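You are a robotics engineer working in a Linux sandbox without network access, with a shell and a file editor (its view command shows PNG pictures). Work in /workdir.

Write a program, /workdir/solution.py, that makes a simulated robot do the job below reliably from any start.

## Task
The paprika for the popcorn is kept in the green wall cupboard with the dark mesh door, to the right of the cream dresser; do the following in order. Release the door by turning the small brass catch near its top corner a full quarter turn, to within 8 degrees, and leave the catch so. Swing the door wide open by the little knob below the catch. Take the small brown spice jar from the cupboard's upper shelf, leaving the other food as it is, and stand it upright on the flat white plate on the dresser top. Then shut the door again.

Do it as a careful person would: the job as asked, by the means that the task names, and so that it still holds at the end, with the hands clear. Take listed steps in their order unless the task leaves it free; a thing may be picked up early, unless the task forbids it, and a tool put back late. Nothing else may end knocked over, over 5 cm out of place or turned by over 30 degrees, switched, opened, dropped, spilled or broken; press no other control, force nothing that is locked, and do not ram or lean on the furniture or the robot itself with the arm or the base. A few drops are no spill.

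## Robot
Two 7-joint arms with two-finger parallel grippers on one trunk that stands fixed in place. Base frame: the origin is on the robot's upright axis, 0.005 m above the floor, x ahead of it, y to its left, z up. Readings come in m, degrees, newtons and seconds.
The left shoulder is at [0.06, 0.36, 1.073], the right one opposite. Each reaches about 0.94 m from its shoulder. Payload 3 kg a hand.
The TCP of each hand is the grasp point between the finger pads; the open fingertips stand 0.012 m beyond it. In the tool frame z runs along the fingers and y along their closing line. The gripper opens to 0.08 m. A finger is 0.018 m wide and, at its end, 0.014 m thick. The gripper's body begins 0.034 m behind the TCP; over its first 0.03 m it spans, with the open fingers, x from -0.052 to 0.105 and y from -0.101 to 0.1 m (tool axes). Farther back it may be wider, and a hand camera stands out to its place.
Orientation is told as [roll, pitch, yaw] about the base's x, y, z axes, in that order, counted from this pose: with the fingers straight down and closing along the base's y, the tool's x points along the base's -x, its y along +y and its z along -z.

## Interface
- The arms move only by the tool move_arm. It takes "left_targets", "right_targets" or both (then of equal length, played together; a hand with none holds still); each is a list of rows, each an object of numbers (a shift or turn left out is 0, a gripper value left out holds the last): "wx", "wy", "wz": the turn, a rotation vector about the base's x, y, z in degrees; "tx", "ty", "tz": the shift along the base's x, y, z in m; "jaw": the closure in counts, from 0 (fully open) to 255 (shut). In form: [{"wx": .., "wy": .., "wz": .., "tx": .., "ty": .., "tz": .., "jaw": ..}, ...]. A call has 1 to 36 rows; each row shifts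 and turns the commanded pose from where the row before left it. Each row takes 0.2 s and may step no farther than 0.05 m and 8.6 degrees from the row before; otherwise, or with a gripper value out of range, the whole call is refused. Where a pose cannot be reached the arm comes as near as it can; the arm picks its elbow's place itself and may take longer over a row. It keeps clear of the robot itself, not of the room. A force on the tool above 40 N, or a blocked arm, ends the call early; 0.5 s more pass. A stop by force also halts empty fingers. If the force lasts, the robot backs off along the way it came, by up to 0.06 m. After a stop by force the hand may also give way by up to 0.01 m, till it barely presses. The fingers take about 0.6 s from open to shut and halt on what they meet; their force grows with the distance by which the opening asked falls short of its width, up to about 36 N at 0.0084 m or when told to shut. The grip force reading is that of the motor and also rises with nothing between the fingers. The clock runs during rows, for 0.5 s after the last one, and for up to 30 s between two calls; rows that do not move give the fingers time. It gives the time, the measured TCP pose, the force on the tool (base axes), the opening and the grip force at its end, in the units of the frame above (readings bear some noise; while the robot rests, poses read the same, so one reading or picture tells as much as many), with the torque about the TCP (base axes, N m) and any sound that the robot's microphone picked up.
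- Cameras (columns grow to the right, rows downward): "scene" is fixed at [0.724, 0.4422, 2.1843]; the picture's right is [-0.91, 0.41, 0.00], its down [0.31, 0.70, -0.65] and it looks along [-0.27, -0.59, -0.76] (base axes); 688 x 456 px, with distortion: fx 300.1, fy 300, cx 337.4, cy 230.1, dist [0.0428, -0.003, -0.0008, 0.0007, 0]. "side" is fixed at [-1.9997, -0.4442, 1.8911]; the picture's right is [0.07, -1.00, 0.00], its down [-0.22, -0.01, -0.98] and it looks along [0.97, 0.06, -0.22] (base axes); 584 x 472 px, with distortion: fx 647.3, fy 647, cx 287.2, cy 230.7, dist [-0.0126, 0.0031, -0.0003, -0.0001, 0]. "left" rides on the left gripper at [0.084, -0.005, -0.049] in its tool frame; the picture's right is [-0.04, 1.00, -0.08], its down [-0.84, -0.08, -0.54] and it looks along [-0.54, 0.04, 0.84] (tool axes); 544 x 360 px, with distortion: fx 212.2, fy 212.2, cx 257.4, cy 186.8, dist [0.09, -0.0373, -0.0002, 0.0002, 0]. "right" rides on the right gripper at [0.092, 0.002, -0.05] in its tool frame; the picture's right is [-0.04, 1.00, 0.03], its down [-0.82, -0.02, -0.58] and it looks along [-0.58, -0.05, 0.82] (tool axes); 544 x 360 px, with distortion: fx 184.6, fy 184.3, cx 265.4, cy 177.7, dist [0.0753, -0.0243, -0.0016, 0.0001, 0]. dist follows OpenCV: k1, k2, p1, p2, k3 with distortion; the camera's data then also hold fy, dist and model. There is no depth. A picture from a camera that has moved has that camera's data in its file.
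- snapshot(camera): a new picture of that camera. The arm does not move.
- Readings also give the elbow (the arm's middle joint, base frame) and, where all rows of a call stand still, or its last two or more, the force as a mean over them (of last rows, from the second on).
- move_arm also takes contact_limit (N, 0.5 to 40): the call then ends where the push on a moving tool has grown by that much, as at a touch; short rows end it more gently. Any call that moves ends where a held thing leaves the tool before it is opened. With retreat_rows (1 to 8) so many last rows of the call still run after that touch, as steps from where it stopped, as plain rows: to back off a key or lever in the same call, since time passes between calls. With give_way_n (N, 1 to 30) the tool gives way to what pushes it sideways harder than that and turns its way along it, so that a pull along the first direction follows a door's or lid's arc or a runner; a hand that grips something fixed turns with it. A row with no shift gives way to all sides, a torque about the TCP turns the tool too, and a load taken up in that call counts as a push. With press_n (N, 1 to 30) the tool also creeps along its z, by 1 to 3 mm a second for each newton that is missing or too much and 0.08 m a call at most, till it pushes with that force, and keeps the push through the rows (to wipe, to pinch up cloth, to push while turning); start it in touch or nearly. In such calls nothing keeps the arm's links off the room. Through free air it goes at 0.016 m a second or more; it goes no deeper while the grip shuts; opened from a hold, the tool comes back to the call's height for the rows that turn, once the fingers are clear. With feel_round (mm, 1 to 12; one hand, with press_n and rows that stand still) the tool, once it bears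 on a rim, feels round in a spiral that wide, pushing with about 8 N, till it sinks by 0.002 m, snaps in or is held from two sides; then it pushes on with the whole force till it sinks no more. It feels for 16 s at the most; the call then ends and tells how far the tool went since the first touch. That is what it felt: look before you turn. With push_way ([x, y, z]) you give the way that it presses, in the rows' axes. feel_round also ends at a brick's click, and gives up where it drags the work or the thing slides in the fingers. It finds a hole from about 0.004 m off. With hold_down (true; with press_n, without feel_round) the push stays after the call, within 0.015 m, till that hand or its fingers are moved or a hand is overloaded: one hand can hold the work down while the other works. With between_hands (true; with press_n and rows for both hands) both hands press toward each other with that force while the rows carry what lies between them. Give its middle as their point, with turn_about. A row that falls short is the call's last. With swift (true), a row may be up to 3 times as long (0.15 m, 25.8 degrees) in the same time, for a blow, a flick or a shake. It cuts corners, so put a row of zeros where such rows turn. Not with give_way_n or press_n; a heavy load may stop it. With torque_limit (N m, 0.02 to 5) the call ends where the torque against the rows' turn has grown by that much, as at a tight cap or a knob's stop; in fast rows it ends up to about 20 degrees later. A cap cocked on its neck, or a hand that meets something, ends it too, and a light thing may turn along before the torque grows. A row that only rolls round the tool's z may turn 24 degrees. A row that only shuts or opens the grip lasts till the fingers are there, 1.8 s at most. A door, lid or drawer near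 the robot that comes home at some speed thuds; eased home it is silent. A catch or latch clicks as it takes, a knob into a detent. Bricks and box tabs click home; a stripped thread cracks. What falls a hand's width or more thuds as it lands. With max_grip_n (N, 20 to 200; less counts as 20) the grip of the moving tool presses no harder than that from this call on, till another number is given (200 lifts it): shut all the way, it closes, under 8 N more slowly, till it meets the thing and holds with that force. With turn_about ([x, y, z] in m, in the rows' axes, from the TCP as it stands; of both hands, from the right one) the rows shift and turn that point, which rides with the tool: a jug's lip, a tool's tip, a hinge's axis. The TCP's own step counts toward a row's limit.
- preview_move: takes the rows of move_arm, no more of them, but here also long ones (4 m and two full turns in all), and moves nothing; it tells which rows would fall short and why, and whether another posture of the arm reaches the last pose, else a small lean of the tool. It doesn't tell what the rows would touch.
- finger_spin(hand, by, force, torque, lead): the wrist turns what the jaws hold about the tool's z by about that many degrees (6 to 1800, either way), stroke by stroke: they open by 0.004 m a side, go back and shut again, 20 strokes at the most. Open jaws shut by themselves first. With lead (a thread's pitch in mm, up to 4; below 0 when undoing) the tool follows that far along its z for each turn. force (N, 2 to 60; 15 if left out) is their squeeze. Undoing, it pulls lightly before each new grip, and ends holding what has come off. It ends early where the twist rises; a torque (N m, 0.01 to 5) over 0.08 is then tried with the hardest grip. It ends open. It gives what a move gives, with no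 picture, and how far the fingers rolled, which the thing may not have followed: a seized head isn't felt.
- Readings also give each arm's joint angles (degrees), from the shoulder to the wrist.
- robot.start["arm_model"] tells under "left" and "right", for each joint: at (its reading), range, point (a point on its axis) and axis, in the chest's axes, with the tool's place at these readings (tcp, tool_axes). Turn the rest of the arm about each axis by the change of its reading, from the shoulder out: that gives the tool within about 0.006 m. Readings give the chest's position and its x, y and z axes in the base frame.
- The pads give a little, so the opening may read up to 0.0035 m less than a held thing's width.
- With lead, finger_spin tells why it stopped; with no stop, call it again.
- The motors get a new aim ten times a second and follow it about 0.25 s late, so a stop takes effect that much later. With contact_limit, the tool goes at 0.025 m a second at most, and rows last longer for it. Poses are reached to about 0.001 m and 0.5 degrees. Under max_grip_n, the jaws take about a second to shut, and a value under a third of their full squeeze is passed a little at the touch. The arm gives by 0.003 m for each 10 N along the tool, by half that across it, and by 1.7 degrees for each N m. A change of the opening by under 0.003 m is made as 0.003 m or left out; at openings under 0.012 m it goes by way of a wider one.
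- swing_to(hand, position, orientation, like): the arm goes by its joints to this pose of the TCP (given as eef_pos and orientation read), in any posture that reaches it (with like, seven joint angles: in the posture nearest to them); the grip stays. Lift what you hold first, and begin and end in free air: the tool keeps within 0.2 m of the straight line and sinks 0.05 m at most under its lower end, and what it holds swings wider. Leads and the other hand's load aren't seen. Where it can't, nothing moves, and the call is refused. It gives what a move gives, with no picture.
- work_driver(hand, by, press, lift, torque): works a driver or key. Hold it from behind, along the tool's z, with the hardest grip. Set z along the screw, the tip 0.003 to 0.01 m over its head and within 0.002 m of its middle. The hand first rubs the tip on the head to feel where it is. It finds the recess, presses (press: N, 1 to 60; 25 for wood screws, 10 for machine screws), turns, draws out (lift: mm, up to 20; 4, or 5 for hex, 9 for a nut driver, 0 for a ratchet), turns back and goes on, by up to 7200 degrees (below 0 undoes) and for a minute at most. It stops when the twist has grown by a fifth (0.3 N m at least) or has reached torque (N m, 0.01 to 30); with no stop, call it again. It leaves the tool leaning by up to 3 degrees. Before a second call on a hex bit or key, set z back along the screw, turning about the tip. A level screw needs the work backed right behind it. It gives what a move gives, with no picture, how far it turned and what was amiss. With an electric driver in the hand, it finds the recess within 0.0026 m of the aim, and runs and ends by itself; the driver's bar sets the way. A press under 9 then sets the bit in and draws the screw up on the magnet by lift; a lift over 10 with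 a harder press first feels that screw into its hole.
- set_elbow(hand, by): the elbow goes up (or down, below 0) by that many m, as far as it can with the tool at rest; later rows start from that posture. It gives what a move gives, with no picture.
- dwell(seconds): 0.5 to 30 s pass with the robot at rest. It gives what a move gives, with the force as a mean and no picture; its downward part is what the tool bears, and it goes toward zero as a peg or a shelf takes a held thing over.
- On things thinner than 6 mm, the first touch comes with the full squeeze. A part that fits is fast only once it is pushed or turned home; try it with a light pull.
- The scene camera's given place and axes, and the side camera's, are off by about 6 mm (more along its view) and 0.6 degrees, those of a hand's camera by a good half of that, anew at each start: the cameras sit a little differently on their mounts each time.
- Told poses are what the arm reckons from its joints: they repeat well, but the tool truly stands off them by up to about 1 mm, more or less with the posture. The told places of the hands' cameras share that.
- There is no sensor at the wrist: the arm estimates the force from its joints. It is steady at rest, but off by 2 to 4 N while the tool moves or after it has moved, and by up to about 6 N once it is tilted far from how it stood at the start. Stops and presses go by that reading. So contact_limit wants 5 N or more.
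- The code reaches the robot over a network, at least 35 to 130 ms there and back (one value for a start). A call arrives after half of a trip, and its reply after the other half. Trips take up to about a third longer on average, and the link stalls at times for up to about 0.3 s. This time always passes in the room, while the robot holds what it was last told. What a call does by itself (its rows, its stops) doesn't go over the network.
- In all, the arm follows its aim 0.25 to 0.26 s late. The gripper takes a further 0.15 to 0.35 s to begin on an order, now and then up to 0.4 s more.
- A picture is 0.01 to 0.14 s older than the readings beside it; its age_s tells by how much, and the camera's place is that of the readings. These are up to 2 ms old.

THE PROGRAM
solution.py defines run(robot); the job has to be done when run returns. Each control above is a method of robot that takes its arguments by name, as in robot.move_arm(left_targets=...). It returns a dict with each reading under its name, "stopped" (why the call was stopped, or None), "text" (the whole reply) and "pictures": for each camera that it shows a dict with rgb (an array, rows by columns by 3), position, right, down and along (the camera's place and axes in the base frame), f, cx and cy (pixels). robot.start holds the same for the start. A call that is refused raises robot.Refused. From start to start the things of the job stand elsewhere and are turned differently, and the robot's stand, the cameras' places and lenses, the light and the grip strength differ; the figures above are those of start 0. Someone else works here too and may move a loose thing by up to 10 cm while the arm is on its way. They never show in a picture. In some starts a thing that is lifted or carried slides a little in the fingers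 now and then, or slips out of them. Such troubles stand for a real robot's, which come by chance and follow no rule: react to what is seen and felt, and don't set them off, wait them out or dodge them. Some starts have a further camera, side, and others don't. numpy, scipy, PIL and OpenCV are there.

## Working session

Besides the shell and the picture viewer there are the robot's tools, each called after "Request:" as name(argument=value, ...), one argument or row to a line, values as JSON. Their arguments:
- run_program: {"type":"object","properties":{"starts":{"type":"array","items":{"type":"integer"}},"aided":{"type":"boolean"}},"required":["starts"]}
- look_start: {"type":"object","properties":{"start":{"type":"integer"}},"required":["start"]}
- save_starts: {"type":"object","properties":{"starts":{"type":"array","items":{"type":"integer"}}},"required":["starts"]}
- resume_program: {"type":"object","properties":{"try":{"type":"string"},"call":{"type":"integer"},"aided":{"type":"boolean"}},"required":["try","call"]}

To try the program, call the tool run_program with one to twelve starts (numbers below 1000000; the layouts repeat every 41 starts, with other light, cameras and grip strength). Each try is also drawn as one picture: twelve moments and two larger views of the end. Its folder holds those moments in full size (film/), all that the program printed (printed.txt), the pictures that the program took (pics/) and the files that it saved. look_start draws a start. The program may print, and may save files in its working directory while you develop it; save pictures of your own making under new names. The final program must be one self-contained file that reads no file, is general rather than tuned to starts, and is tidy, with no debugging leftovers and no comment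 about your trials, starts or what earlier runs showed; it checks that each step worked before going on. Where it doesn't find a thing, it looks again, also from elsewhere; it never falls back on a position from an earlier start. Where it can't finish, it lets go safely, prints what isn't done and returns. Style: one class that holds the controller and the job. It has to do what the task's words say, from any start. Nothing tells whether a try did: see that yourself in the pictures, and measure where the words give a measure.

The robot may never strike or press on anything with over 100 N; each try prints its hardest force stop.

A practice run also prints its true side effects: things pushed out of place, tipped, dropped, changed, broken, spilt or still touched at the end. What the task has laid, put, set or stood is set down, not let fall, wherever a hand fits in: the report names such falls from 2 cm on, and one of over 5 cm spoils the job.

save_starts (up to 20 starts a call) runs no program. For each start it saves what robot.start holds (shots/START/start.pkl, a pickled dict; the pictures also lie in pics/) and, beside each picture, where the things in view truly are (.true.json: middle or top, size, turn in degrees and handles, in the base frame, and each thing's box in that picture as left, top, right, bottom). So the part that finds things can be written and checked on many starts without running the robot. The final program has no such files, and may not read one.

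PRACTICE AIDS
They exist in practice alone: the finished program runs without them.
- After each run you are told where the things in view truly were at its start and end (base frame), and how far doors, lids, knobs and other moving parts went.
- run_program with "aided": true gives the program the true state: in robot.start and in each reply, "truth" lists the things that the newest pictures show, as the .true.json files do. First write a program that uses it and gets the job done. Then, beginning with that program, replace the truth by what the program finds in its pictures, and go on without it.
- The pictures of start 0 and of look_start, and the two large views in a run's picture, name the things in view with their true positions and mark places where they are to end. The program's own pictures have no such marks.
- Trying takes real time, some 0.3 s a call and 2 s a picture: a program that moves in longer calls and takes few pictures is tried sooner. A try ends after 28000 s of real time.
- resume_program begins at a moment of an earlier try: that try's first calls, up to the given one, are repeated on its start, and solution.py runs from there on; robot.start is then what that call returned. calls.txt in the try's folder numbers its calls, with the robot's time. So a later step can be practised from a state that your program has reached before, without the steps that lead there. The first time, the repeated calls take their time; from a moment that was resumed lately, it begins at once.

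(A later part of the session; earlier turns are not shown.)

```bash
cd /workdir && ls && cmp solution.py final_v7.py && wc -l solution.py src/*.py && cat src/a_head.py
```

```text
arm.py
chk.py
col.py
ct.py
ct2.py
dev.py
dr.py
dr2.py
drift.pkl
e1.py
elb.npy
elb2.npy
fake.py
fin.sh
final_v1.py
final_v2.py
final_v3.py
final_v4.py
final_v5.py
final_v6.py
final_v7.py
hl.sh
kin.py
lay.pkl
lay.py
mk.sh
mont.py
nr.py
o1.txt
o2.txt
off.py
p1.py
p2.py
p3.py
p4.py
p5.py
p6.py
p7.py
p8.py
p9.py
pics
pr.sh
probe_grip.py
pv.py
q1.py
q10.py
q11.py
q12.py
q13.py
q14.py
q15.py
q16.py
q17.py
q18.py
q19.py
q2.py
q20.py
q21.py
q22.py
q23.py
q24.py
q25.py
q26.py
q27.py
q28.py
q29.py
q3.py
q30.py
q31.py
q32.py
q33.py
q34.py
q35.py
q36.py
q37.py
q38.py
q39.py
q4.py
q40.py
q41.py
q42.py
q43.py
q44.py
q45.py
q46.py
q47.py
q48.py
q49.py
q5.py
q50.py
q51.py
q52.py
q53.py
q54.py
q55.py
q56.py
q57.py
q58.py
q59.py
q6.py
q60.py
q7.py
q8.py
q9.py
r1.py
r2.py
r2a.txt
r2b.txt
r3.py
r4.py
r5.py
r6.py
room.py
runs
shots
sm.sh
sn.py
solution.py
src
src_bak8
src_bak9
src_v4
src_v5
src_v6
src_v7
st1.py
st2.py
st3.py
st4.py
st5.py
st6.py
st7.py
start0
stub.py
sub.py
t1.py
t2.py
tab.py
tab2.py
v
xbase.py
  1553 solution.py
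   239 src/a_head.py
   135 src/b_pic.py
   239 src/c_ctrl.py
   165 src/d_route.py
   138 src/e_door.py
   352 src/f_jar.py
   281 src/g_see.py
    25 src/x_dev.py
    23 src/x_log.py
    17 src/x_t1.py
    15 src/x_t10.py
    14 src/x_t11.py
     2 src/x_t12.py
    14 src/x_t13.py
    30 src/x_t2.py
    10 src/x_t3.py
    22 src/x_t4.py
    31 src/x_t5.py
     2 src/x_t6.py
    21 src/x_t7.py
    15 src/x_t8.py
     7 src/x_t9.py
     4 src/z_run.py
  3354 total
"""Fetch the spice jar from the mesh-door wall cupboard and stand it on the plate.

The right arm does the job and its hand camera finds the things. The open door stands
just in front of the shoulder, so every move is checked on a model of the whole arm.

Cupboard frame: origin at the foot of the door's hinge, x along the shut door, y out
into the room, z up. Lengths are in m, joint angles in rad, other angles in degrees.
"""
import cv2
import numpy as np
from scipy import ndimage, optimize, special
from scipy.spatial.transform import Rotation

# The arm: (offset, length, twist sign) per joint, and how readings map to these angles.
SHOULDER = np.array([0.06, -0.36, 1.073])
LINKS = [(0, 0, 0), (0, 0, -1), (0, .316, 1), (.0825, 0, 1), (-.0825, .384, -1), (0, 0, 1), (.088, 0, 1)]
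JOINT_SIGN = np.array([1, 1, 1, -1, 1, -1, 1.0])
JOINT_ZERO = np.radians([0, 0, 0, 0, 0, 180, 180])
JOINT_REACH = np.array([.6, .6, .45, .45, .22, .24, .12])    # m of sweep for each rad
TOOL_LENGTH = 0.207
ELBOW_STEP, ELBOW_SLACK = 0.09, 0.005                        # set_elbow's steps, and how near it has to come
LEAST_LIFT = 0.025                                           # m of rise for each rad, for set_elbow to be sure
MOUNT_PLAY = np.array([.004, .004, .005, .006, .006, .006])  # how far the hand's camera may sit off
MISHAPS = "leant on", "was blocked", "passed its limit", "left the tool", "thud", "crash"
FINGERS_DOWN = np.diag([-1.0, 1.0, -1.0])
UP = np.array([0, 0, 1.0])
RED, YELLOW = np.array([1, -1, 0.0]), np.array([1, 0, -1.0])  # hues, as mixes of the colours' logarithms

# The arm's bulk as capsules: (frame, one end, other end, radius). Frame 7 is the tool's.
BULK = [
    (0, (0, 0, 0), (0, -.078, 0), .057), (0, (0, -.02, -.07), (0, 0, -.16), .07),
    (1, (0, 0, 0), (0, -.2, 0), .063), (1, (0, 0, .08), (0, -.15, .012), .057),
    (2, (0, 0, -.11), (0, 0, -.07), .058), (2, (.02, .003, -.055), (.0825, .01, 0), .056),
    (2, (.02, .016, -.075), (.0825, .062, 0), .056),
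    (3, (0, 0, .01), (-.0625, .055, .003), .056), (3, (0, 0, .062), (-.0625, .078, .016), .056),
    (3, (-.0825, .07, 0), (-.0825, .11, 0), .056),
    (4, (0, 0, -.245), (0, 0, -.215), .056), (4, (0, .025, -.2), (0, .045, -.18), .048),
    (4, (.012, .07, -.15), (.016, .098, -.03), .029), (4, (-.012, .07, -.15), (-.016, .098, -.03), .029),
    (4, (0, .055, 0), (0, .083, 0), .051),
    (5, (0, 0, -.025), (0, 0, .01), .049), (5, (.03, 0, .01), (.06, 0, .008), .048),
    (5, (.045, .022, 0), (.045, .022, 0), .045), (5, (.088, .044, 0), (.088, -.07, 0), .045),
    (7, (0, -.04, -.125), (0, -.072, -.123), .026),
    (7, (-.009, -.089, -.046), (-.009, .089, -.046), .013), (7, (.009, -.089, -.046), (.009, .089, -.046), .013),
    (7, (0, -.04, -.08), (0, .04, -.08), .028),
    (7, (0, -.092, -.06), (0, -.093, -.094), .012), (7, (0, .092, -.06), (0, .093, -.094), .012),
    (7, (0, -.062, -.076), (0, -.082, -.08), .024), (7, (0, .062, -.076), (0, .08, -.08), .024),
    (7, (-.041, -.011, -.055), (-.041, .011, -.055), .013), (7, (-.041, -.011, -.071), (-.041, .011, -.071), .013),
    (7, (.04, 0, -.09), (.065, 0, -.078), .01), (7, (.09, -.008, -.065), (.09, .008, -.065), .019),
]
# One shut finger as balls (x, y, z, radius) in the tool frame.
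FINGER = np.array([[-.003, .008, .005, .009], [.003, .008, .005, .009], [0, .009, -.006, .01],
                   [0, .012, -.018, .012], [0, .015, -.03, .014]])

# The robot's own stand, mast, head and left arm, as boxes in the base frame.
ROBOT_BOXES = np.array([
    [[-.26, -.52, .00], [.18, .52, .75]], [[-.25, -.08, .70], [-.10, .08, 1.6]],
    [[-.23, -.14, 1.47], [-.05, .07, 1.62]], [[-.02, .23, .70], [.20, .49, 1.52]],
    [[.20, .23, 1.29], [.63, .49, 1.60]]])

# Until the cupboard is found, the arm keeps out of this space ahead and to the right.
UNSEEN_BOXES = np.array([[[-1, -2, 0], [2, -.66, 3]], [[.72, -2, 0], [2, 2, 3]], [[.35, -2, 0], [2, 2, 1.12]]])

# The cupboard and its fittings, in the cupboard frame.
DOOR_WIDTH, DOOR_HEIGHT, DOOR_THICK = 0.392, 0.44, 0.018
DOOR_WIDE = 105
KNOB = np.array([0.372, 0.021, 0.12])
KNOB_BACK = 0.05
CATCH = np.array([0.407, 0.021, 0.30])
CATCH_DONE = 83
SHELF_TOP = 0.228
SHELF_FRONT = -0.06                                          # the jar stands safely up to here
DOOR_BOX = np.array([[[0, -DOOR_THICK, 0], [DOOR_WIDTH, 0, DOOR_HEIGHT]]])
KNOB_BOX = np.array([[[.36, 0, .108], [.384, .027, .132]]])
CATCH_BOX = np.array([[[.395, -.02, .29], [.42, .032, .346]]])
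CASE_BOXES = np.array([
    [[-.002, -.052, 0], [.025, -.02, .44]], [[-.002, -.32, 0], [.011, -.02, .44]],
    [[.39, -.052, 0], [.42, -.02, .44]], [[.404, -.32, 0], [.42, -.02, .44]],
    [[0, -.32, .423], [.42, -.02, .442]], [[0, -.32, .213], [.42, -.02, SHELF_TOP]],
    [[0, -.32, -.002], [.42, -.02, .12]], [[-2, -.6, -1.3], [1, -.29, 2]]])
# Edges as (start, end, way into the green): the shut door's outline, its mesh's, and the post beside it.
DOOR_EDGES = np.array([
    [[-.0007, -.001, .02], [-.0007, -.001, .42], [1, 0, 0]], [[.02, -.001, .001], [.37, -.001, .001], [0, 0, 1]],
    [[.02, -.001, .4395], [.37, -.001, .4395], [0, 0, -1]], [[.392, -.001, .02], [.392, -.001, .42], [-1, 0, 0]]])
MESH_EDGES = np.array([
    [[.037, 0, .05], [.037, 0, .39], [-1, 0, 0]], [[.355, 0, .05], [.355, 0, .39], [1, 0, 0]],
    [[.05, 0, .037], [.342, 0, .037], [0, 0, -1]], [[.05, 0, .403], [.342, 0, .403], [0, 0, 1]]])
POST_EDGE = np.array([[.4193, -.021, .02], [.4193, -.021, .42], [-1, 0, 0]])
# The sides and the end of the catch's bar, on its front face, from the middle of the catch.
CATCH_EDGES = np.array([
    [[-.022, -.01, .0078], [-.043, -.01, .0078], [0, 0, -1]],
    [[-.022, -.01, -.0078], [-.043, -.01, -.0078], [0, 0, 1]],
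    [[-.0462, -.01, -.006], [-.0462, -.01, .006], [1, 0, 0]]])
CATCH_THICK = 0.008
SHELF_CELL = 0.005
SHELF_GRID = np.mgrid[0:83, 0:59].transpose(1, 2, 0) * [SHELF_CELL, -SHELF_CELL]
FOOD_RADIUS = 0.023
JAR_RADII, JAR_HEIGHT = np.array([0.018, 0.024]), 3.7       # the height is in radii
PLATE_RANGE = [0.28, 0.66, -0.323, 0.108], [0.68, 1.05, -0.317, 0.119]    # the rim's middle and radius
PLATE_DEPTH = 0.016
JAR_MATCH, PLATE_MATCH = 0.5, 0.55
JAR_SCATTER = 0.005                                          # sightings this near each other are averaged
# Kinds of grasp, the best first: how far the hand may be askew (a sine), aside of the jar's axis,
# short of it and up the jar (a share of its height), and how much room round the arm is enough.
GRASPS = [(0.02, 2e-4, 0.005, 0.66, 0.012), (0.1, 0.005, 0.005, 0.66, 0.009), (0.3, 0.005, 0.005, 0.66, 0.005),
          (0.3, 0.012, 0.006, 0.75, 0.004), (0.5, 0.013, 0.005, 0.75, 0.003), (0.5, 0.016, 0.007, 0.8, 0.003)]
LEAST_ROOM = 0.001                                           # with less in the model, the real arm may touch
PAD_SKEW = 0.1                                               # the pads soon square up a jar that is more askew
SHELF_RANGE = [0.02, -0.28], [0.4, -0.025]

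# Places for the hand's camera, as (eye, target): the first ones in the base frame, the rest in the cupboard's.
DRAWN_IN = np.array([0.25, -0.53, 1.3])
WALL_VIEWS = np.array([[[.46, -.34, 1.44], [.46, -.8, 1.36]], [[.36, -.26, 1.5], [.38, -.8, 1.36]],
                       [[.56, -.26, 1.4], [.56, -.8, 1.34]], [[.46, -.42, 1.44], [.46, -.8, 1.38]]])
DOOR_VIEW = np.array([[.12, .28, .38], [.24, 0, .18]])
ROLLED_VIEW = np.array([[.22, .27, .26], [.28, 0, .22]])
SWING_VIEWS = np.array([[[.2, .55, .25], [.25, .1, .15]], [[-.2, .45, .55], [.05, .3, .2]],
                        [[.05, .65, .3], [.1, .2, .15]]])
SHELF_VIEWS = np.array([[[.3, .15, .39], [.22, -.15, .22]], [[.16, .14, .39], [.16, -.15, .22]],
                        [[.24, .08, .39], [.18, -.17, .22]], [[.13, .09, .37], [.2, -.17, .22]],
                        [[.27, .2, .37], [.2, -.15, .22]]])
CATCH_VIEW = np.array([[.36, .19, .33], [.39, 0, .25]])

# Space that the arm keeps out of, in the cupboard frame: wall shelves, the dresser and
# what stands on it, the worktop, the window shutter and the sideboard.
ROOM_BOXES = np.array([
    [[.575, .06, .07], [.9, 2, .30]], [[.565, .06, .43], [.9, 2, .75]], [[.77, -.4, -1.3], [.9, 2, 2]],
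    [[.28, .13, -1.3], [.9, 1.05, -.338]], [[.15, 1.04, -1.3], [.9, 2, -.29]],
    [[.38, .19, -.4], [.64, .45, -.125]], [[.32, .45, -.4], [.52, .655, -.26]],
    [[.545, .45, -.4], [.76, .88, -.06]], [[-.55, -.3, .04], [-.04, .03, .9]],
    [[-1.5, -.3, -1.3], [-.02, .2, -.2]], [[-1.5, -.3, -.3], [-.55, .15, .06]]])


def unit(v):
    v = np.asarray(v, float)
    return v / np.linalg.norm(v, axis=-1, keepdims=True)


def turn(axis, degrees):
    """Rotation matrix about 'x', 'y' or 'z'; a stack of them for an array of angles."""
    vector = np.asarray(degrees, float)[..., None] * np.eye(3)["xyz".index(axis)]
    return Rotation.from_rotvec(vector, degrees=True).as_matrix()


def axes_of(z, x):
    """Orthonormal axes with this z, and x as near to the given one as can be."""
    y, z = np.broadcast_arrays(unit(np.cross(z, x)), unit(z))
    return np.stack([np.cross(y, z), y, z], -1)


def turn_between(start, end):
    return Rotation.from_matrix(end @ np.swapaxes(start, -1, -2)).as_rotvec()


def box_distance(points, boxes):
    """Signed distance from each point to the nearest of some axis-aligned boxes."""
    x, y, z = (np.ascontiguousarray(points[..., k]) for k in range(3))
    nearest = np.full(x.shape, np.inf)
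    for middle, half in zip(boxes.mean(1), (boxes[:, 1] - boxes[:, 0]) / 2):
        a, b, c = (np.abs(v - m) - h for v, m, h in zip((x, y, z), middle, half))
        outside = np.sqrt(np.maximum(a, 0) ** 2 + np.maximum(b, 0) ** 2 + np.maximum(c, 0) ** 2)
        nearest = np.minimum(nearest, outside + np.minimum(np.maximum(np.maximum(a, b), c), 0))
    return nearest


def arm_frames(q):
    """Origins (n, 8, 3) and axes (n, 8, 3, 3) of the seven joints and the tool."""
    q = np.atleast_2d(q) * JOINT_SIGN + JOINT_ZERO
    origins, axes = np.empty((len(q), 8, 3)), np.empty((len(q), 8, 3, 3))
    point, (x, y, z) = SHOULDER, np.eye(3)
    for k, (offset, length, twist) in enumerate(LINKS):
        if twist:
            y, z = twist * z, -twist * y
        point = point + offset * x + length * z
        cos, sin = np.cos(q[:, k:k + 1]), np.sin(q[:, k:k + 1])
        x, y = cos * x + sin * y, cos * y - sin * x
        origins[:, k], axes[:, k, :, 0], axes[:, k, :, 1], axes[:, k, :, 2] = point, x, y, z
    origins[:, 7], axes[:, 7] = point + TOOL_LENGTH * z, axes[:, 6]
    return origins, axes


def tool_poses(q):
    origins, axes = arm_frames(q)
    return origins[:, 7], axes[:, 7]


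def jacobian(origins, axes):
    joints = axes[:, :7, :, 2] * JOINT_SIGN[:, None]
    return np.concatenate([np.cross(joints, origins[:, 7:] - origins[:, :7]), joints], 2).transpose(0, 2, 1)


def self_motion(q):
    """For each posture: the joint motion that leaves the tool at rest, how fast it lifts
    the elbow, and how far the arm is from a singularity."""
    origins, axes = arm_frames(q)
    _, gains, directions = np.linalg.svd(jacobian(origins, axes))
    lift = np.cross(axes[:, :3, :, 2], origins[:, 3:4] - origins[:, :3])[..., 2]
    return directions[:, -1], (lift * directions[:, -1, :3]).sum(1), gains[:, -1]


def sweep(change):
    """About how far the arm's parts move for a change of the joints."""
    return np.linalg.norm(change * JOINT_REACH, axis=-1)


def chain_of_balls(start, end, radius):
    """Rows of (x, y, z, radius) that fill a capsule."""
    count = int(np.ceil(np.linalg.norm(np.subtract(end, start)) / np.sqrt(0.02 * radius))) + 1
    return np.c_[np.linspace(start, end, count), np.full(count, radius)]


def cylinder_distance(points, jar):
    """Signed distance from points to a jar (x, y, radius, height) that stands on the shelf."""
    aside = np.linalg.norm(points[..., :2] - jar[:2], axis=-1) - jar[2]
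    above = points[..., 2] - SHELF_TOP - jar[3]
    return np.hypot(np.maximum(aside, 0), np.maximum(above, 0)) + np.minimum(np.maximum(aside, above), 0)


def least(terms, count, bound):
    """Minimise the first column of terms(rows of unknowns) from zero on, keeping the others positive."""
    def slopes(x):
        key = x.tobytes()
        if key not in known:
            values = terms(np.vstack([x, x + 1e-5 * np.eye(count)]))
            known[key] = values[0], (values[1:] - values[0]).T / 1e-5
        return known[key]

    known = {}
    rule = {"type": "ineq", "fun": lambda x: slopes(x)[0][1:], "jac": lambda x: slopes(x)[1][1:]}
    optimize.minimize(lambda x: 10 * slopes(x)[0][0], np.zeros(count), jac=lambda x: 10 * slopes(x)[1][0],
                      method="SLSQP", bounds=[(-bound, bound)] * count, constraints=rule,
                      options={"maxiter": 60, "ftol": 2e-5})
    best = min(known, key=lambda key: known[key][0][0] - 5 * min(0, known[key][0][1:].min()))
    return np.frombuffer(best), known[best][0][0] if known[best][0][1:].min() > -1e-3 else np.inf


def crowding(distances, enough):
    """A smooth cost for the least of each row of distances: flat where that is enough, steep where it is tight."""
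    tight = special.logsumexp(-distances / 0.002, axis=1)
    return 0.002 * (np.logaddexp(tight, -enough / 0.002) + 4 * np.logaddexp(tight, -3))
```

```bash
cd /workdir && cat src/f_jar.py
```

```text
    # ---------------------------------------------------------------- taking the jar

    def rough_grasps(self):
        """Many postures with the hand about at the jar, those with the most room first."""
        yaw, pitch = self.rng.uniform([-70, -10], [50, 45], (600, 2)).T
        rotations = self.axes @ turn("z", yaw) @ turn("x", pitch) @ axes_of([0, -1, 0], [0, 0, 1])
        middle = self.to_base(np.r_[self.jar[:2], SHELF_TOP + 0.7 * self.jar[3]])
        q = self.postures(middle - 0.01 * rotations[:, :, 2], rotations, 4)[0]
        q = q[(np.abs(q[:, None, :3] - self.dead_ends).max(2) > 1).all(1)]
        return q[np.argsort(-self.clearance(q))]

    def plan_grasp(self, askew, offset, shy, high, like):
        """The postures with most room that hold the jar with this leeway, near a given posture if there is one."""
        height = self.jar[3]

        def terms(q):
            position, rotation = tool_poses(q)
            position, rotation = self.to_cupboard(position), self.axes.T @ rotation
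            ahead = unit(np.cross(UP, rotation[:, :, 1]))[:, :2]
            to_jar = self.jar[:2] - position[:, :2]
            short, aside = (to_jar * ahead).sum(1), (to_jar * rotation[:, :2, 1]).sum(1)
            steep, roll = -rotation[:, 2, 2], rotation[:, 2, 1]
            level = position[:, 2] - 0.003 * steep - SHELF_TOP
            cost = crowding(self.distances(q), 0.024) + self.strain(q) + 0.0015 * short / shy
            cost += 0.02 * (steep - 0.4) ** 2 + 0.01 * roll ** 2 + 4 * (level - 0.55 * height) ** 2
            return np.c_[cost, short, shy - short, offset - aside, offset + aside, 0.05 * (askew - roll),
                         0.05 * (askew + roll), level - 0.4 * height, high * height - level]

        q, grasps = self.rough_grasps() if like is None else like[None], []
        while len(q) and len(grasps) < 10:
            change, cost = least(lambda changes: terms(q[0] + changes), 7, 1.0)
            grasps.append((cost, q[0] + change))
            q = q[np.abs(q - q[0]).max(1) > 0.6]
        grasps.sort(key=lambda grasp: grasp[0] + 0.002 * sweep(grasp[1] - self.joints()))
        return [q for cost, q in grasps if np.isfinite(cost)]

    def way_out(self, q):
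        """Postures that draw the hand out of the cupboard, each step into the most room, by rows alone."""
        def from_jar(q):
            points, radii = self.bulk(q)
            return cylinder_distance(self.to_cupboard(points), self.jar) - radii

        def terms(changes):
            q = way[-1] + changes @ free
            position, rotation = tool_poses(q)
            step = (position - before[0]) @ self.axes
            tilt = ((rotation[:, 2] - upright) ** 2).sum(1)
            cost = crowding(self.distances(q), 0.05) + self.strain(q) + 0.03 * tilt
            cost += 0.25 * (changes ** 2).sum(1) + 4 * (step ** 2).sum(1)
            rules = [] if self.jar is None else [from_jar(q) - beside]
            return np.column_stack([cost - 0.15 * step[:, 1], step[:, 1] - 0.006, *rules])

        way, upright = [q], tool_poses(q)[1][0, 2]
        beside = None if self.jar is None else np.minimum(from_jar(q), 0.015) - 0.001
        while len(way) < 60:
            before = tool_poses(way[-1])
            if self.to_cupboard(before[0])[0, 1] > 0.05:
                break
            free = np.linalg.svd(jacobian(*arm_frames(way[-1]))[0])[2][:6]
            change, _ = least(terms, 6, 0.08)
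            way.append(self.solve(way[-1], *tool_poses(way[-1] + change @ free), 5)[0][0])
        return np.array(way)

    def plan_way_in(self, like=None):
        """Postures from before the cupboard to the grasp, or None. The hand is set askew only where it must be."""
        best, most = None, LEAST_ROOM
        for *leeway, enough in GRASPS:
            for q in self.plan_grasp(*leeway, like)[:3]:
                if self.clearance(q)[0] > most + 0.0005:
                    way = self.way_out(q)[::-1]
                    if self.clearance(way).min() > most + 0.0005:
                        best, most = way, self.clearance(way).min()
                if most > enough:
                    return best
        if best is None:
            self.dead_ends = self.dead_ends[:0]
        return best

    def thread(self, way):
        """Creep along a narrow way of postures, step by step where it is tight. Tells whether it got through.

        The elbow is set right where it strays, and no step is made that would bring the real posture too near.
        """
        room, first = self.clearance(way), 0
        while first < len(way) - 1:
            end = first + (4 if room[first:first + 4].min() > 0.015 else 2)
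            poses = list(zip(*tool_poses(way[first + 1:end])))
            planned = room[first:end].min()
            needed = min(np.clip(planned - 0.002, LEAST_ROOM, 0.002), planned - 0.0005)
            if not (self.set_elbow_like(way[first], needed) and self.row_room(poses) >= needed
                    and self.play(poses, 0.02, contact_limit=12)):
                return False
            first = end - 1
        return True

    def hold(self, foot, axis):
        """Note how the jar sits in the hand, by its foot and axis in the tool frame."""
        radius, height = self.jar_size
        ring = turn("z", np.arange(0, 360, 45))[:, :, 0] * (radius - 0.006)
        rims = np.vstack([ring + [0, 0, 0.007], ring + [0, 0, height - 0.007]])
        core = np.linspace([0, 0, radius, radius], [0, 0, height - radius, radius], 3)
        self.load = np.vstack([np.c_[rims, np.full(len(rims), 0.007)], core])
        self.load[:, :3] = foot + self.load[:, :3] @ axes_of(axis, [0, 1, 0]).T
        self.held = foot, axis

    def let_go(self, gap=0.08):
        self.set_gap(gap)
        self.held, self.load = None, np.zeros((0, 4))

    def holding(self):
        return self.gap() > 1.4 * self.jar_size[0]

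    def back_out(self):
        for _ in range(10):
            if self.held is not None and not self.holding():
                self.let_go()
            if self.thread(self.way_out(self.joints())):
                return
        raise RuntimeError("the hand is held up in the cupboard")

    def join(self, way):
        """Get onto a way: straight across where there is room, else at its outer end. Gives its rest, or None."""
        ahead = min(sweep(way - self.joints()).argmin() + 1, len(way) - 1)
        link = np.linspace(self.joints(), way[ahead], int(sweep(way[ahead] - self.joints()) / 0.04) + 2)
        if len(link) < 6 and self.clearance(link[1:]).min() > 0.8 * self.clearance(way).min():
            return np.vstack([link[:-1], way[ahead:]])
        self.back_out()
        try:
            self.travel(way[:1], 0.4)
        except RuntimeError:
            self.dead_ends = np.vstack([self.dead_ends, way[-1, :3]])
            return None
        return way

    def reach_jar(self):
        """Bring the open fingers round the jar, looking three times on the way. Tells whether they got there."""
        self.grasp = None
        for distance in (1.0, 0.08, 0.04, 0.0):
            way = self.plan_way_in(self.grasp)
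            if way is not None:
                way = self.join(way)
            if way is None:
                return False
            self.grasp, (positions, _) = way[-1], tool_poses(way)
            count = np.sum(np.linalg.norm(positions - positions[-1], axis=1) >= distance)
            if not self.thread(way[:max(count, 1)]) or distance and not self.see_jar():
                return False
        return True

    def take_jar(self, highest):
        """One go at the jar. Tells whether the hand is out of the cupboard with it.

        A jar that comes to hang from more than this share of its height is stood down again, to be taken lower.
        """
        self.let_go()
        self.survey_shelf()
        if self.reach_jar() and self.grip_jar():
            sits_well = all(self.draw_jar(station, highest) for station in (SHELF_FRONT, np.inf))
            if self.holding() and not sits_well:
                self.put_back()
        self.back_out()
        return self.held is not None

    def grip_jar(self):
        """Shut the fingers, and lift the jar if it is between them. Tells whether it is."""
        position, rotation = self.pose()
        foot, axis = (self.jar_foot() - position) @ rotation, rotation[2]
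        ahead = unit(np.cross(axis, [0, 1, 0]))
        self.jar_size = self.jar[2:]
        self.set_gap(0)
        if not self.holding():
            self.let_go()
            return False
        self.hold((foot @ ahead) * ahead + (foot @ axis) * axis, axis)
        self.jar = None
        self.lift_jar()
        return True

    def lift_jar(self):
        """Raise the jar clear of the shelf, by less where the arm has little room."""
        poses = [(self.aim[0] + up * UP, self.aim[1]) for up in (0, 0.002, 0.005, 0.01, 0.015)]
        room = self.trace(self.joints()[None], poses, [{"working": True}] * len(poses), -1)[0][:, 0]
        self.play([poses[max(1, np.sum(room > min(0.7 * room[0], 0.012)) - 1)]], contact_limit=12)

    def held_feet(self, q):
        """Where the held jar's foot is in these postures, in the cupboard frame."""
        position, rotation = tool_poses(q)
        return self.to_cupboard(position + rotation @ self.held[0])

    def draw_jar(self, station, highest):
        """Bring the held jar so far out of the cupboard and look at it. Tells whether it still sits well."""
        way = self.way_out(self.joints())
        self.thread(way[:np.sum(self.held_feet(way)[:, 1] < station)])
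        foot, axis = self.held
        squared = unit(np.clip(axis, [-1, -PAD_SKEW, -1], [1, PAD_SKEW, 1]))
        self.hold(foot + (foot @ axis) * (squared - axis), squared)
        self.see_held_jar()
        self.grasp = self.joints()
        return self.holding() and -self.held[0] @ self.held[1] < highest * self.jar_size[1]

    def plan_way_back(self):
        """Postures that end with the held jar upright just over a free spot of the shelf, or None."""
        def terms(changes):
            q = self.grasp + changes
            _, out, level = self.held_feet(q).T
            cost = crowding(self.distances(q), 0.024) + self.strain(q) + 0.03 * (changes ** 2).sum(1)
            upright = tool_poses(q)[1][:, 2] @ self.held[1]
            return np.c_[cost, upright - 0.998, SHELF_FRONT - out, SHELF_TOP + 0.005 - level]

        spare_foot = np.r_[0.007 * self.held[1], 0]    # the jar needs no room above the shelf
        self.load += spare_foot
        change, cost = least(terms, 7, 1.0)
        free = np.isfinite(cost) and self.clearance(self.grasp + change)[0] > 0.012
        way = self.way_out(self.grasp + change)[::-1] if free else None
        self.load -= spare_foot
        return way

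    def put_back(self):
        """Stand the jar on the shelf again, and loosen the fingers once it is borne."""
        way = self.plan_way_back()
        if way is not None:
            way = self.join(way)
        if way is not None and self.thread(way) and self.lower_jar(self.hinge[2] + SHELF_TOP):
            self.jar = np.r_[self.held_feet(self.joints())[0, :2], self.jar_size]
            self.let_go(2 * self.jar_size[0] + 0.018)

    # ---------------------------------------------------------------- standing it on the plate

    def over(self, spot, heading, height):
        """The tool's pose that holds the jar upright with its foot so high over a spot."""
        rotation = self.axes @ turn("z", heading) @ axes_of(self.held[1], UP).T
        return spot + height * UP - rotation @ self.held[0], rotation

    def carry_to(self, spot):
        """Carry the jar, about upright and by a short way, to over a spot. Gives the hand's heading there."""
        headings = self.rng.uniform(-50, 90, 600)
        q, which = self.postures(*self.over(spot, headings, 0.09), 6)
        poses = [self.over(spot, headings[which], height) for height in (0.09, 0.05, 0.02)]
        room = self.trace(q, poses, [{"working": True}] * len(poses))[0][-1]
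        best = np.argsort(sweep(q - self.joints()) - 40 * np.minimum(room, 0.025) - 5 * np.minimum(room, 0.04))[:40]
        best = best[room[best] > 0.008]
        return headings[which[best[self.travel(q[best])]]]

    def see_held_jar(self):
        """Note how far the jar has slid in the fingers. Its swing counts by how far the lid stands above them."""
        (old_foot, old_axis), (foot, axis, match) = self.held, self.fit_held_jar(self.look())
        if match > 0.3:
            slid = old_foot + (foot @ axis - old_foot @ old_axis) * old_axis
            trust = np.clip(30 * (self.jar_size[1] + foot @ axis - 0.012), 0, 0.5)
            self.hold(slid + trust * (foot - slid), unit(old_axis + trust * (axis - old_axis)))

    def lower_jar(self, level):
        """Lower the jar slowly until it is borne, about at this level. Tells whether it is."""
        for limit in (5, 6, 8):
            position, rotation = self.pose()
            touched = not self.shift((level - 0.015 - (position + rotation @ self.held[0])[2]) * UP, 0.001,
                                     contact_limit=limit)
            position, rotation = self.pose()
            if touched and (position + rotation @ self.held[0])[2] < level + 0.01:
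                break
        return touched

    def stand_jar(self):
        """Stand the jar on the plate, following the plate if that is moved. Tells whether it stands there."""
        def still_there():
            seen = self.find_plate()
            if not self.holding() or seen is None or np.linalg.norm(seen - plate) > 0.03:
                return False
            plate[:] = (plate + seen) / 2
            return True

        for _ in range(5):
            plate = self.find_plate()
            if not self.holding():
                return False
            if plate is None:
                self.carry_to(self.to_base(np.mean(PLATE_RANGE, 0)[:3] + 0.1 * UP))
                continue
            heading = self.carry_to(plate)
            if not still_there():
                continue
            self.see_held_jar()
            self.play([self.over(plate, heading, 0.05)], 0.015)
            self.play([self.over(plate, heading, 0.03)], 0.01, contact_limit=8)
            if still_there() and self.lower_jar(plate[2]) and still_there():
                self.leave_jar(plate)
                return True
            self.play([self.over(plate, heading, 0.09)], 0.015)
        raise RuntimeError("the plate wasn't found at rest")

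    def leave_jar(self, plate):
        """Let go, see that the jar stands upright on the plate, and take the hand up and away from it."""
        self.let_go()
        self.shift(-0.07 * self.aim[1][:, 2] + 0.03 * UP, 0.01)
        low, high = self.to_cupboard(plate) + np.array([[-0.04, -0.04, 0], [0.04, 0.04, self.jar_size[1]]])
        self.room = np.vstack([ROOM_BOXES, [[low, high]]])
        for _ in range(3):
            if self.spot_jar([self.look()], low[:2] - 0.01, high[:2] + 0.01, low[2]) is not None:
                self.go_to(self.aim[0] + 0.1 * UP, self.aim[1])
                self.room[-1, :, :2] += [[-0.06], [0.06]]
                return
            self.go_to(self.aim[0] - 0.04 * self.aim[1][:, 2], self.aim[1])
        raise RuntimeError("the jar was set down but isn't seen upright on the plate")

    def move_jar(self):
        """Fetch the jar to the plate, less fussy about how it sits in the fingers with each new go."""
        for highest in np.linspace(0.73, 0.93, 6):
            if self.take_jar(highest) and self.stand_jar():
                return
        raise RuntimeError("the arm can't reach the jar without touching the cupboard" if self.jar_size is None
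                           else "the jar didn't stay in the fingers")

    # ---------------------------------------------------------------- the job

    def shut_door(self):
        if self.food is not None:
            self.back_out()
        if self.held is not None and self.holding():
            self.put_back()
            self.back_out()
        if self.held is not None and self.holding():
            raise RuntimeError("the hand still holds the jar")
        self.let_go()
        self.food = self.jar = None
        self.swing_door(0, 0.8)

    def withdraw(self):
        """See that the catch stands as it was left, and take the hand well clear."""
        for view in self.look_from(*self.to_base(CATCH_VIEW)):
            angle, match = self.catch_angle(view)
            if match > 0.6 and angle < CATCH_DONE:
                self.release_door(angle)
        self.go_to(self.aim[0] + self.axes @ [-0.08, 0.1, 0], self.aim[1])

    def attempt(self, name, step):
        try:
            step()
        except (RuntimeError, self.robot.Refused) as trouble:
            print(f"Not done: {name} ({trouble}).")
            return False
        return True

    def run(self):
        opening = [("find the cupboard", self.find_cupboard), ("turn the catch", self.release_door),
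                   ("open the door", lambda: self.swing_door(DOOR_WIDE, 5))]
        if all(self.attempt(*step) for step in opening):
            self.attempt("stand the jar on the plate", self.move_jar)
        else:
            print("Not done: the steps after that one.")
        if self.hinge is not None and self.attempt("shut the door", self.shut_door):
            self.attempt("end with the catch turned and the hand clear", self.withdraw)
```

```bash
cd /workdir && cat r6.py && cat mk.sh fin.sh && cat src/x_t6.py src/x_log.py
```

```text
from r2 import *
def case(n):
    if n in(3,9,13): return make(n)
    if n==124:
        j=make(1);j.jar=j.jar.copy();j.jar[:2]=((np.array([.407,-.886,1.477])-j.true[0])@j.true[1])[:2];return j
    if n==121:
        j=make(39);j.jar=j.jar.copy();j.jar[:2]=[.054,-.232];return j
def binding(j,q):
    p,r=j.bulk(q);d=j.distances(q)[0];P=j.to_cupboard(p)[0];fr=np.r_[j.ball_frame,[8]*30]
    return '; '.join((f'f{fr[k]} {P[k]}' if k<len(P) else f'extra{k-len(P)}')+f' {d[k]*1000:.1f}' for k in np.argsort(d)[:6])
if __name__=='__main__':
  for n in map(int,sys.argv[1:]):
    j=case(n);print('==',n,j.jar,'shoulder',j.to_cupboard(SHOULDER))
    for lee in [(0.5,.016,.007,.8),(0.5,.016,.007,.95),(0.75,.018,.007,.95),(0.75,.018,.009,1.0)]:
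        g=j.plan_grasp(*lee,None)
        if not g: print(lee,'none');continue
        q=max(g,key=lambda q:j.clearance(q)[0]);R=j.axes.T@tool_poses(q)[1][0]
        print(lee,f'room {j.clearance(q)[0]*1000:.1f} way {j.clearance(j.way_out(q)).min()*1000:.1f} z{R[:,2]} roll {R[2,1]:.2f} q{np.degrees(q).round()}\n     ',binding(j,q),flush=True)
cat src/a_head.py src/b_pic.py src/c_ctrl.py src/d_route.py src/g_see.py src/e_door.py src/f_jar.py src/x_log.py src/x_dev.py src/$1.py > solution.py
cat src/a_head.py src/b_pic.py src/c_ctrl.py src/d_route.py src/g_see.py src/e_door.py src/f_jar.py src/z_run.py > solution.py; python chk.py
def run(robot):
    Dev(Spy(robot)).run();print('cpu',time.process_time());print(' '*2500)


import pickle, time
np.set_printoptions(precision=4, suppress=True, linewidth=220)
class Spy:
    def __init__(s, robot):
        s.r = robot; s.start = robot.start; s.Refused = robot.Refused; s.n = 0; s.log = []; s.truth = {t['name']: t for t in robot.start.get('truth', [])}; s.all = robot.start.get('truth')
    def __getattr__(s, name):
        def call(**k):
            d = {a: (len(b) if 'targets' in a else np.round(b).tolist() if a == 'like' else b) for a, b in k.items() if a not in ('hand', 'position', 'orientation')}
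            try: a = getattr(s.r, name)(**k)
            except s.Refused as e:
                print('  REFUSED', name, d, e); raise
            s.n += 1
            if 'time_s' in a: s.log.append((name, k, {x: y for x, y in a.items() if x.startswith(('right','time','stop'))})); pickle.dump(s.log, open('log.pkl', 'wb'))
            if a.get('truth'): s.truth.update({t['name']: t for t in a['truth']}); s.all = a['truth']
            tr = [s.truth.get(n, {}).get('now') for n in ('meat safe catch', 'meat safe door')] if s.truth else ''
            if 'time_s' in a:
                extra = [l for l in a['text'].split('\n') if not l.startswith(('left', 'right', 'chest', 'time_s'))]
                print(f"  {s.n} {name[:5]} {list(d.values())} t{a['time_s']} p{a['right_eef_pos']} q{np.round(a['right_joint angles']).astype(int).tolist()} F{a['right_wrist_force']} T{a['right_wrist_torque']} g{a['right_finger_gap']}".replace(', ', ',').replace('.0,', ','), tr, *extra)
            elif name != 'snapshot': print('  ', s.n, name, a['text'])
            return a
        return call
```

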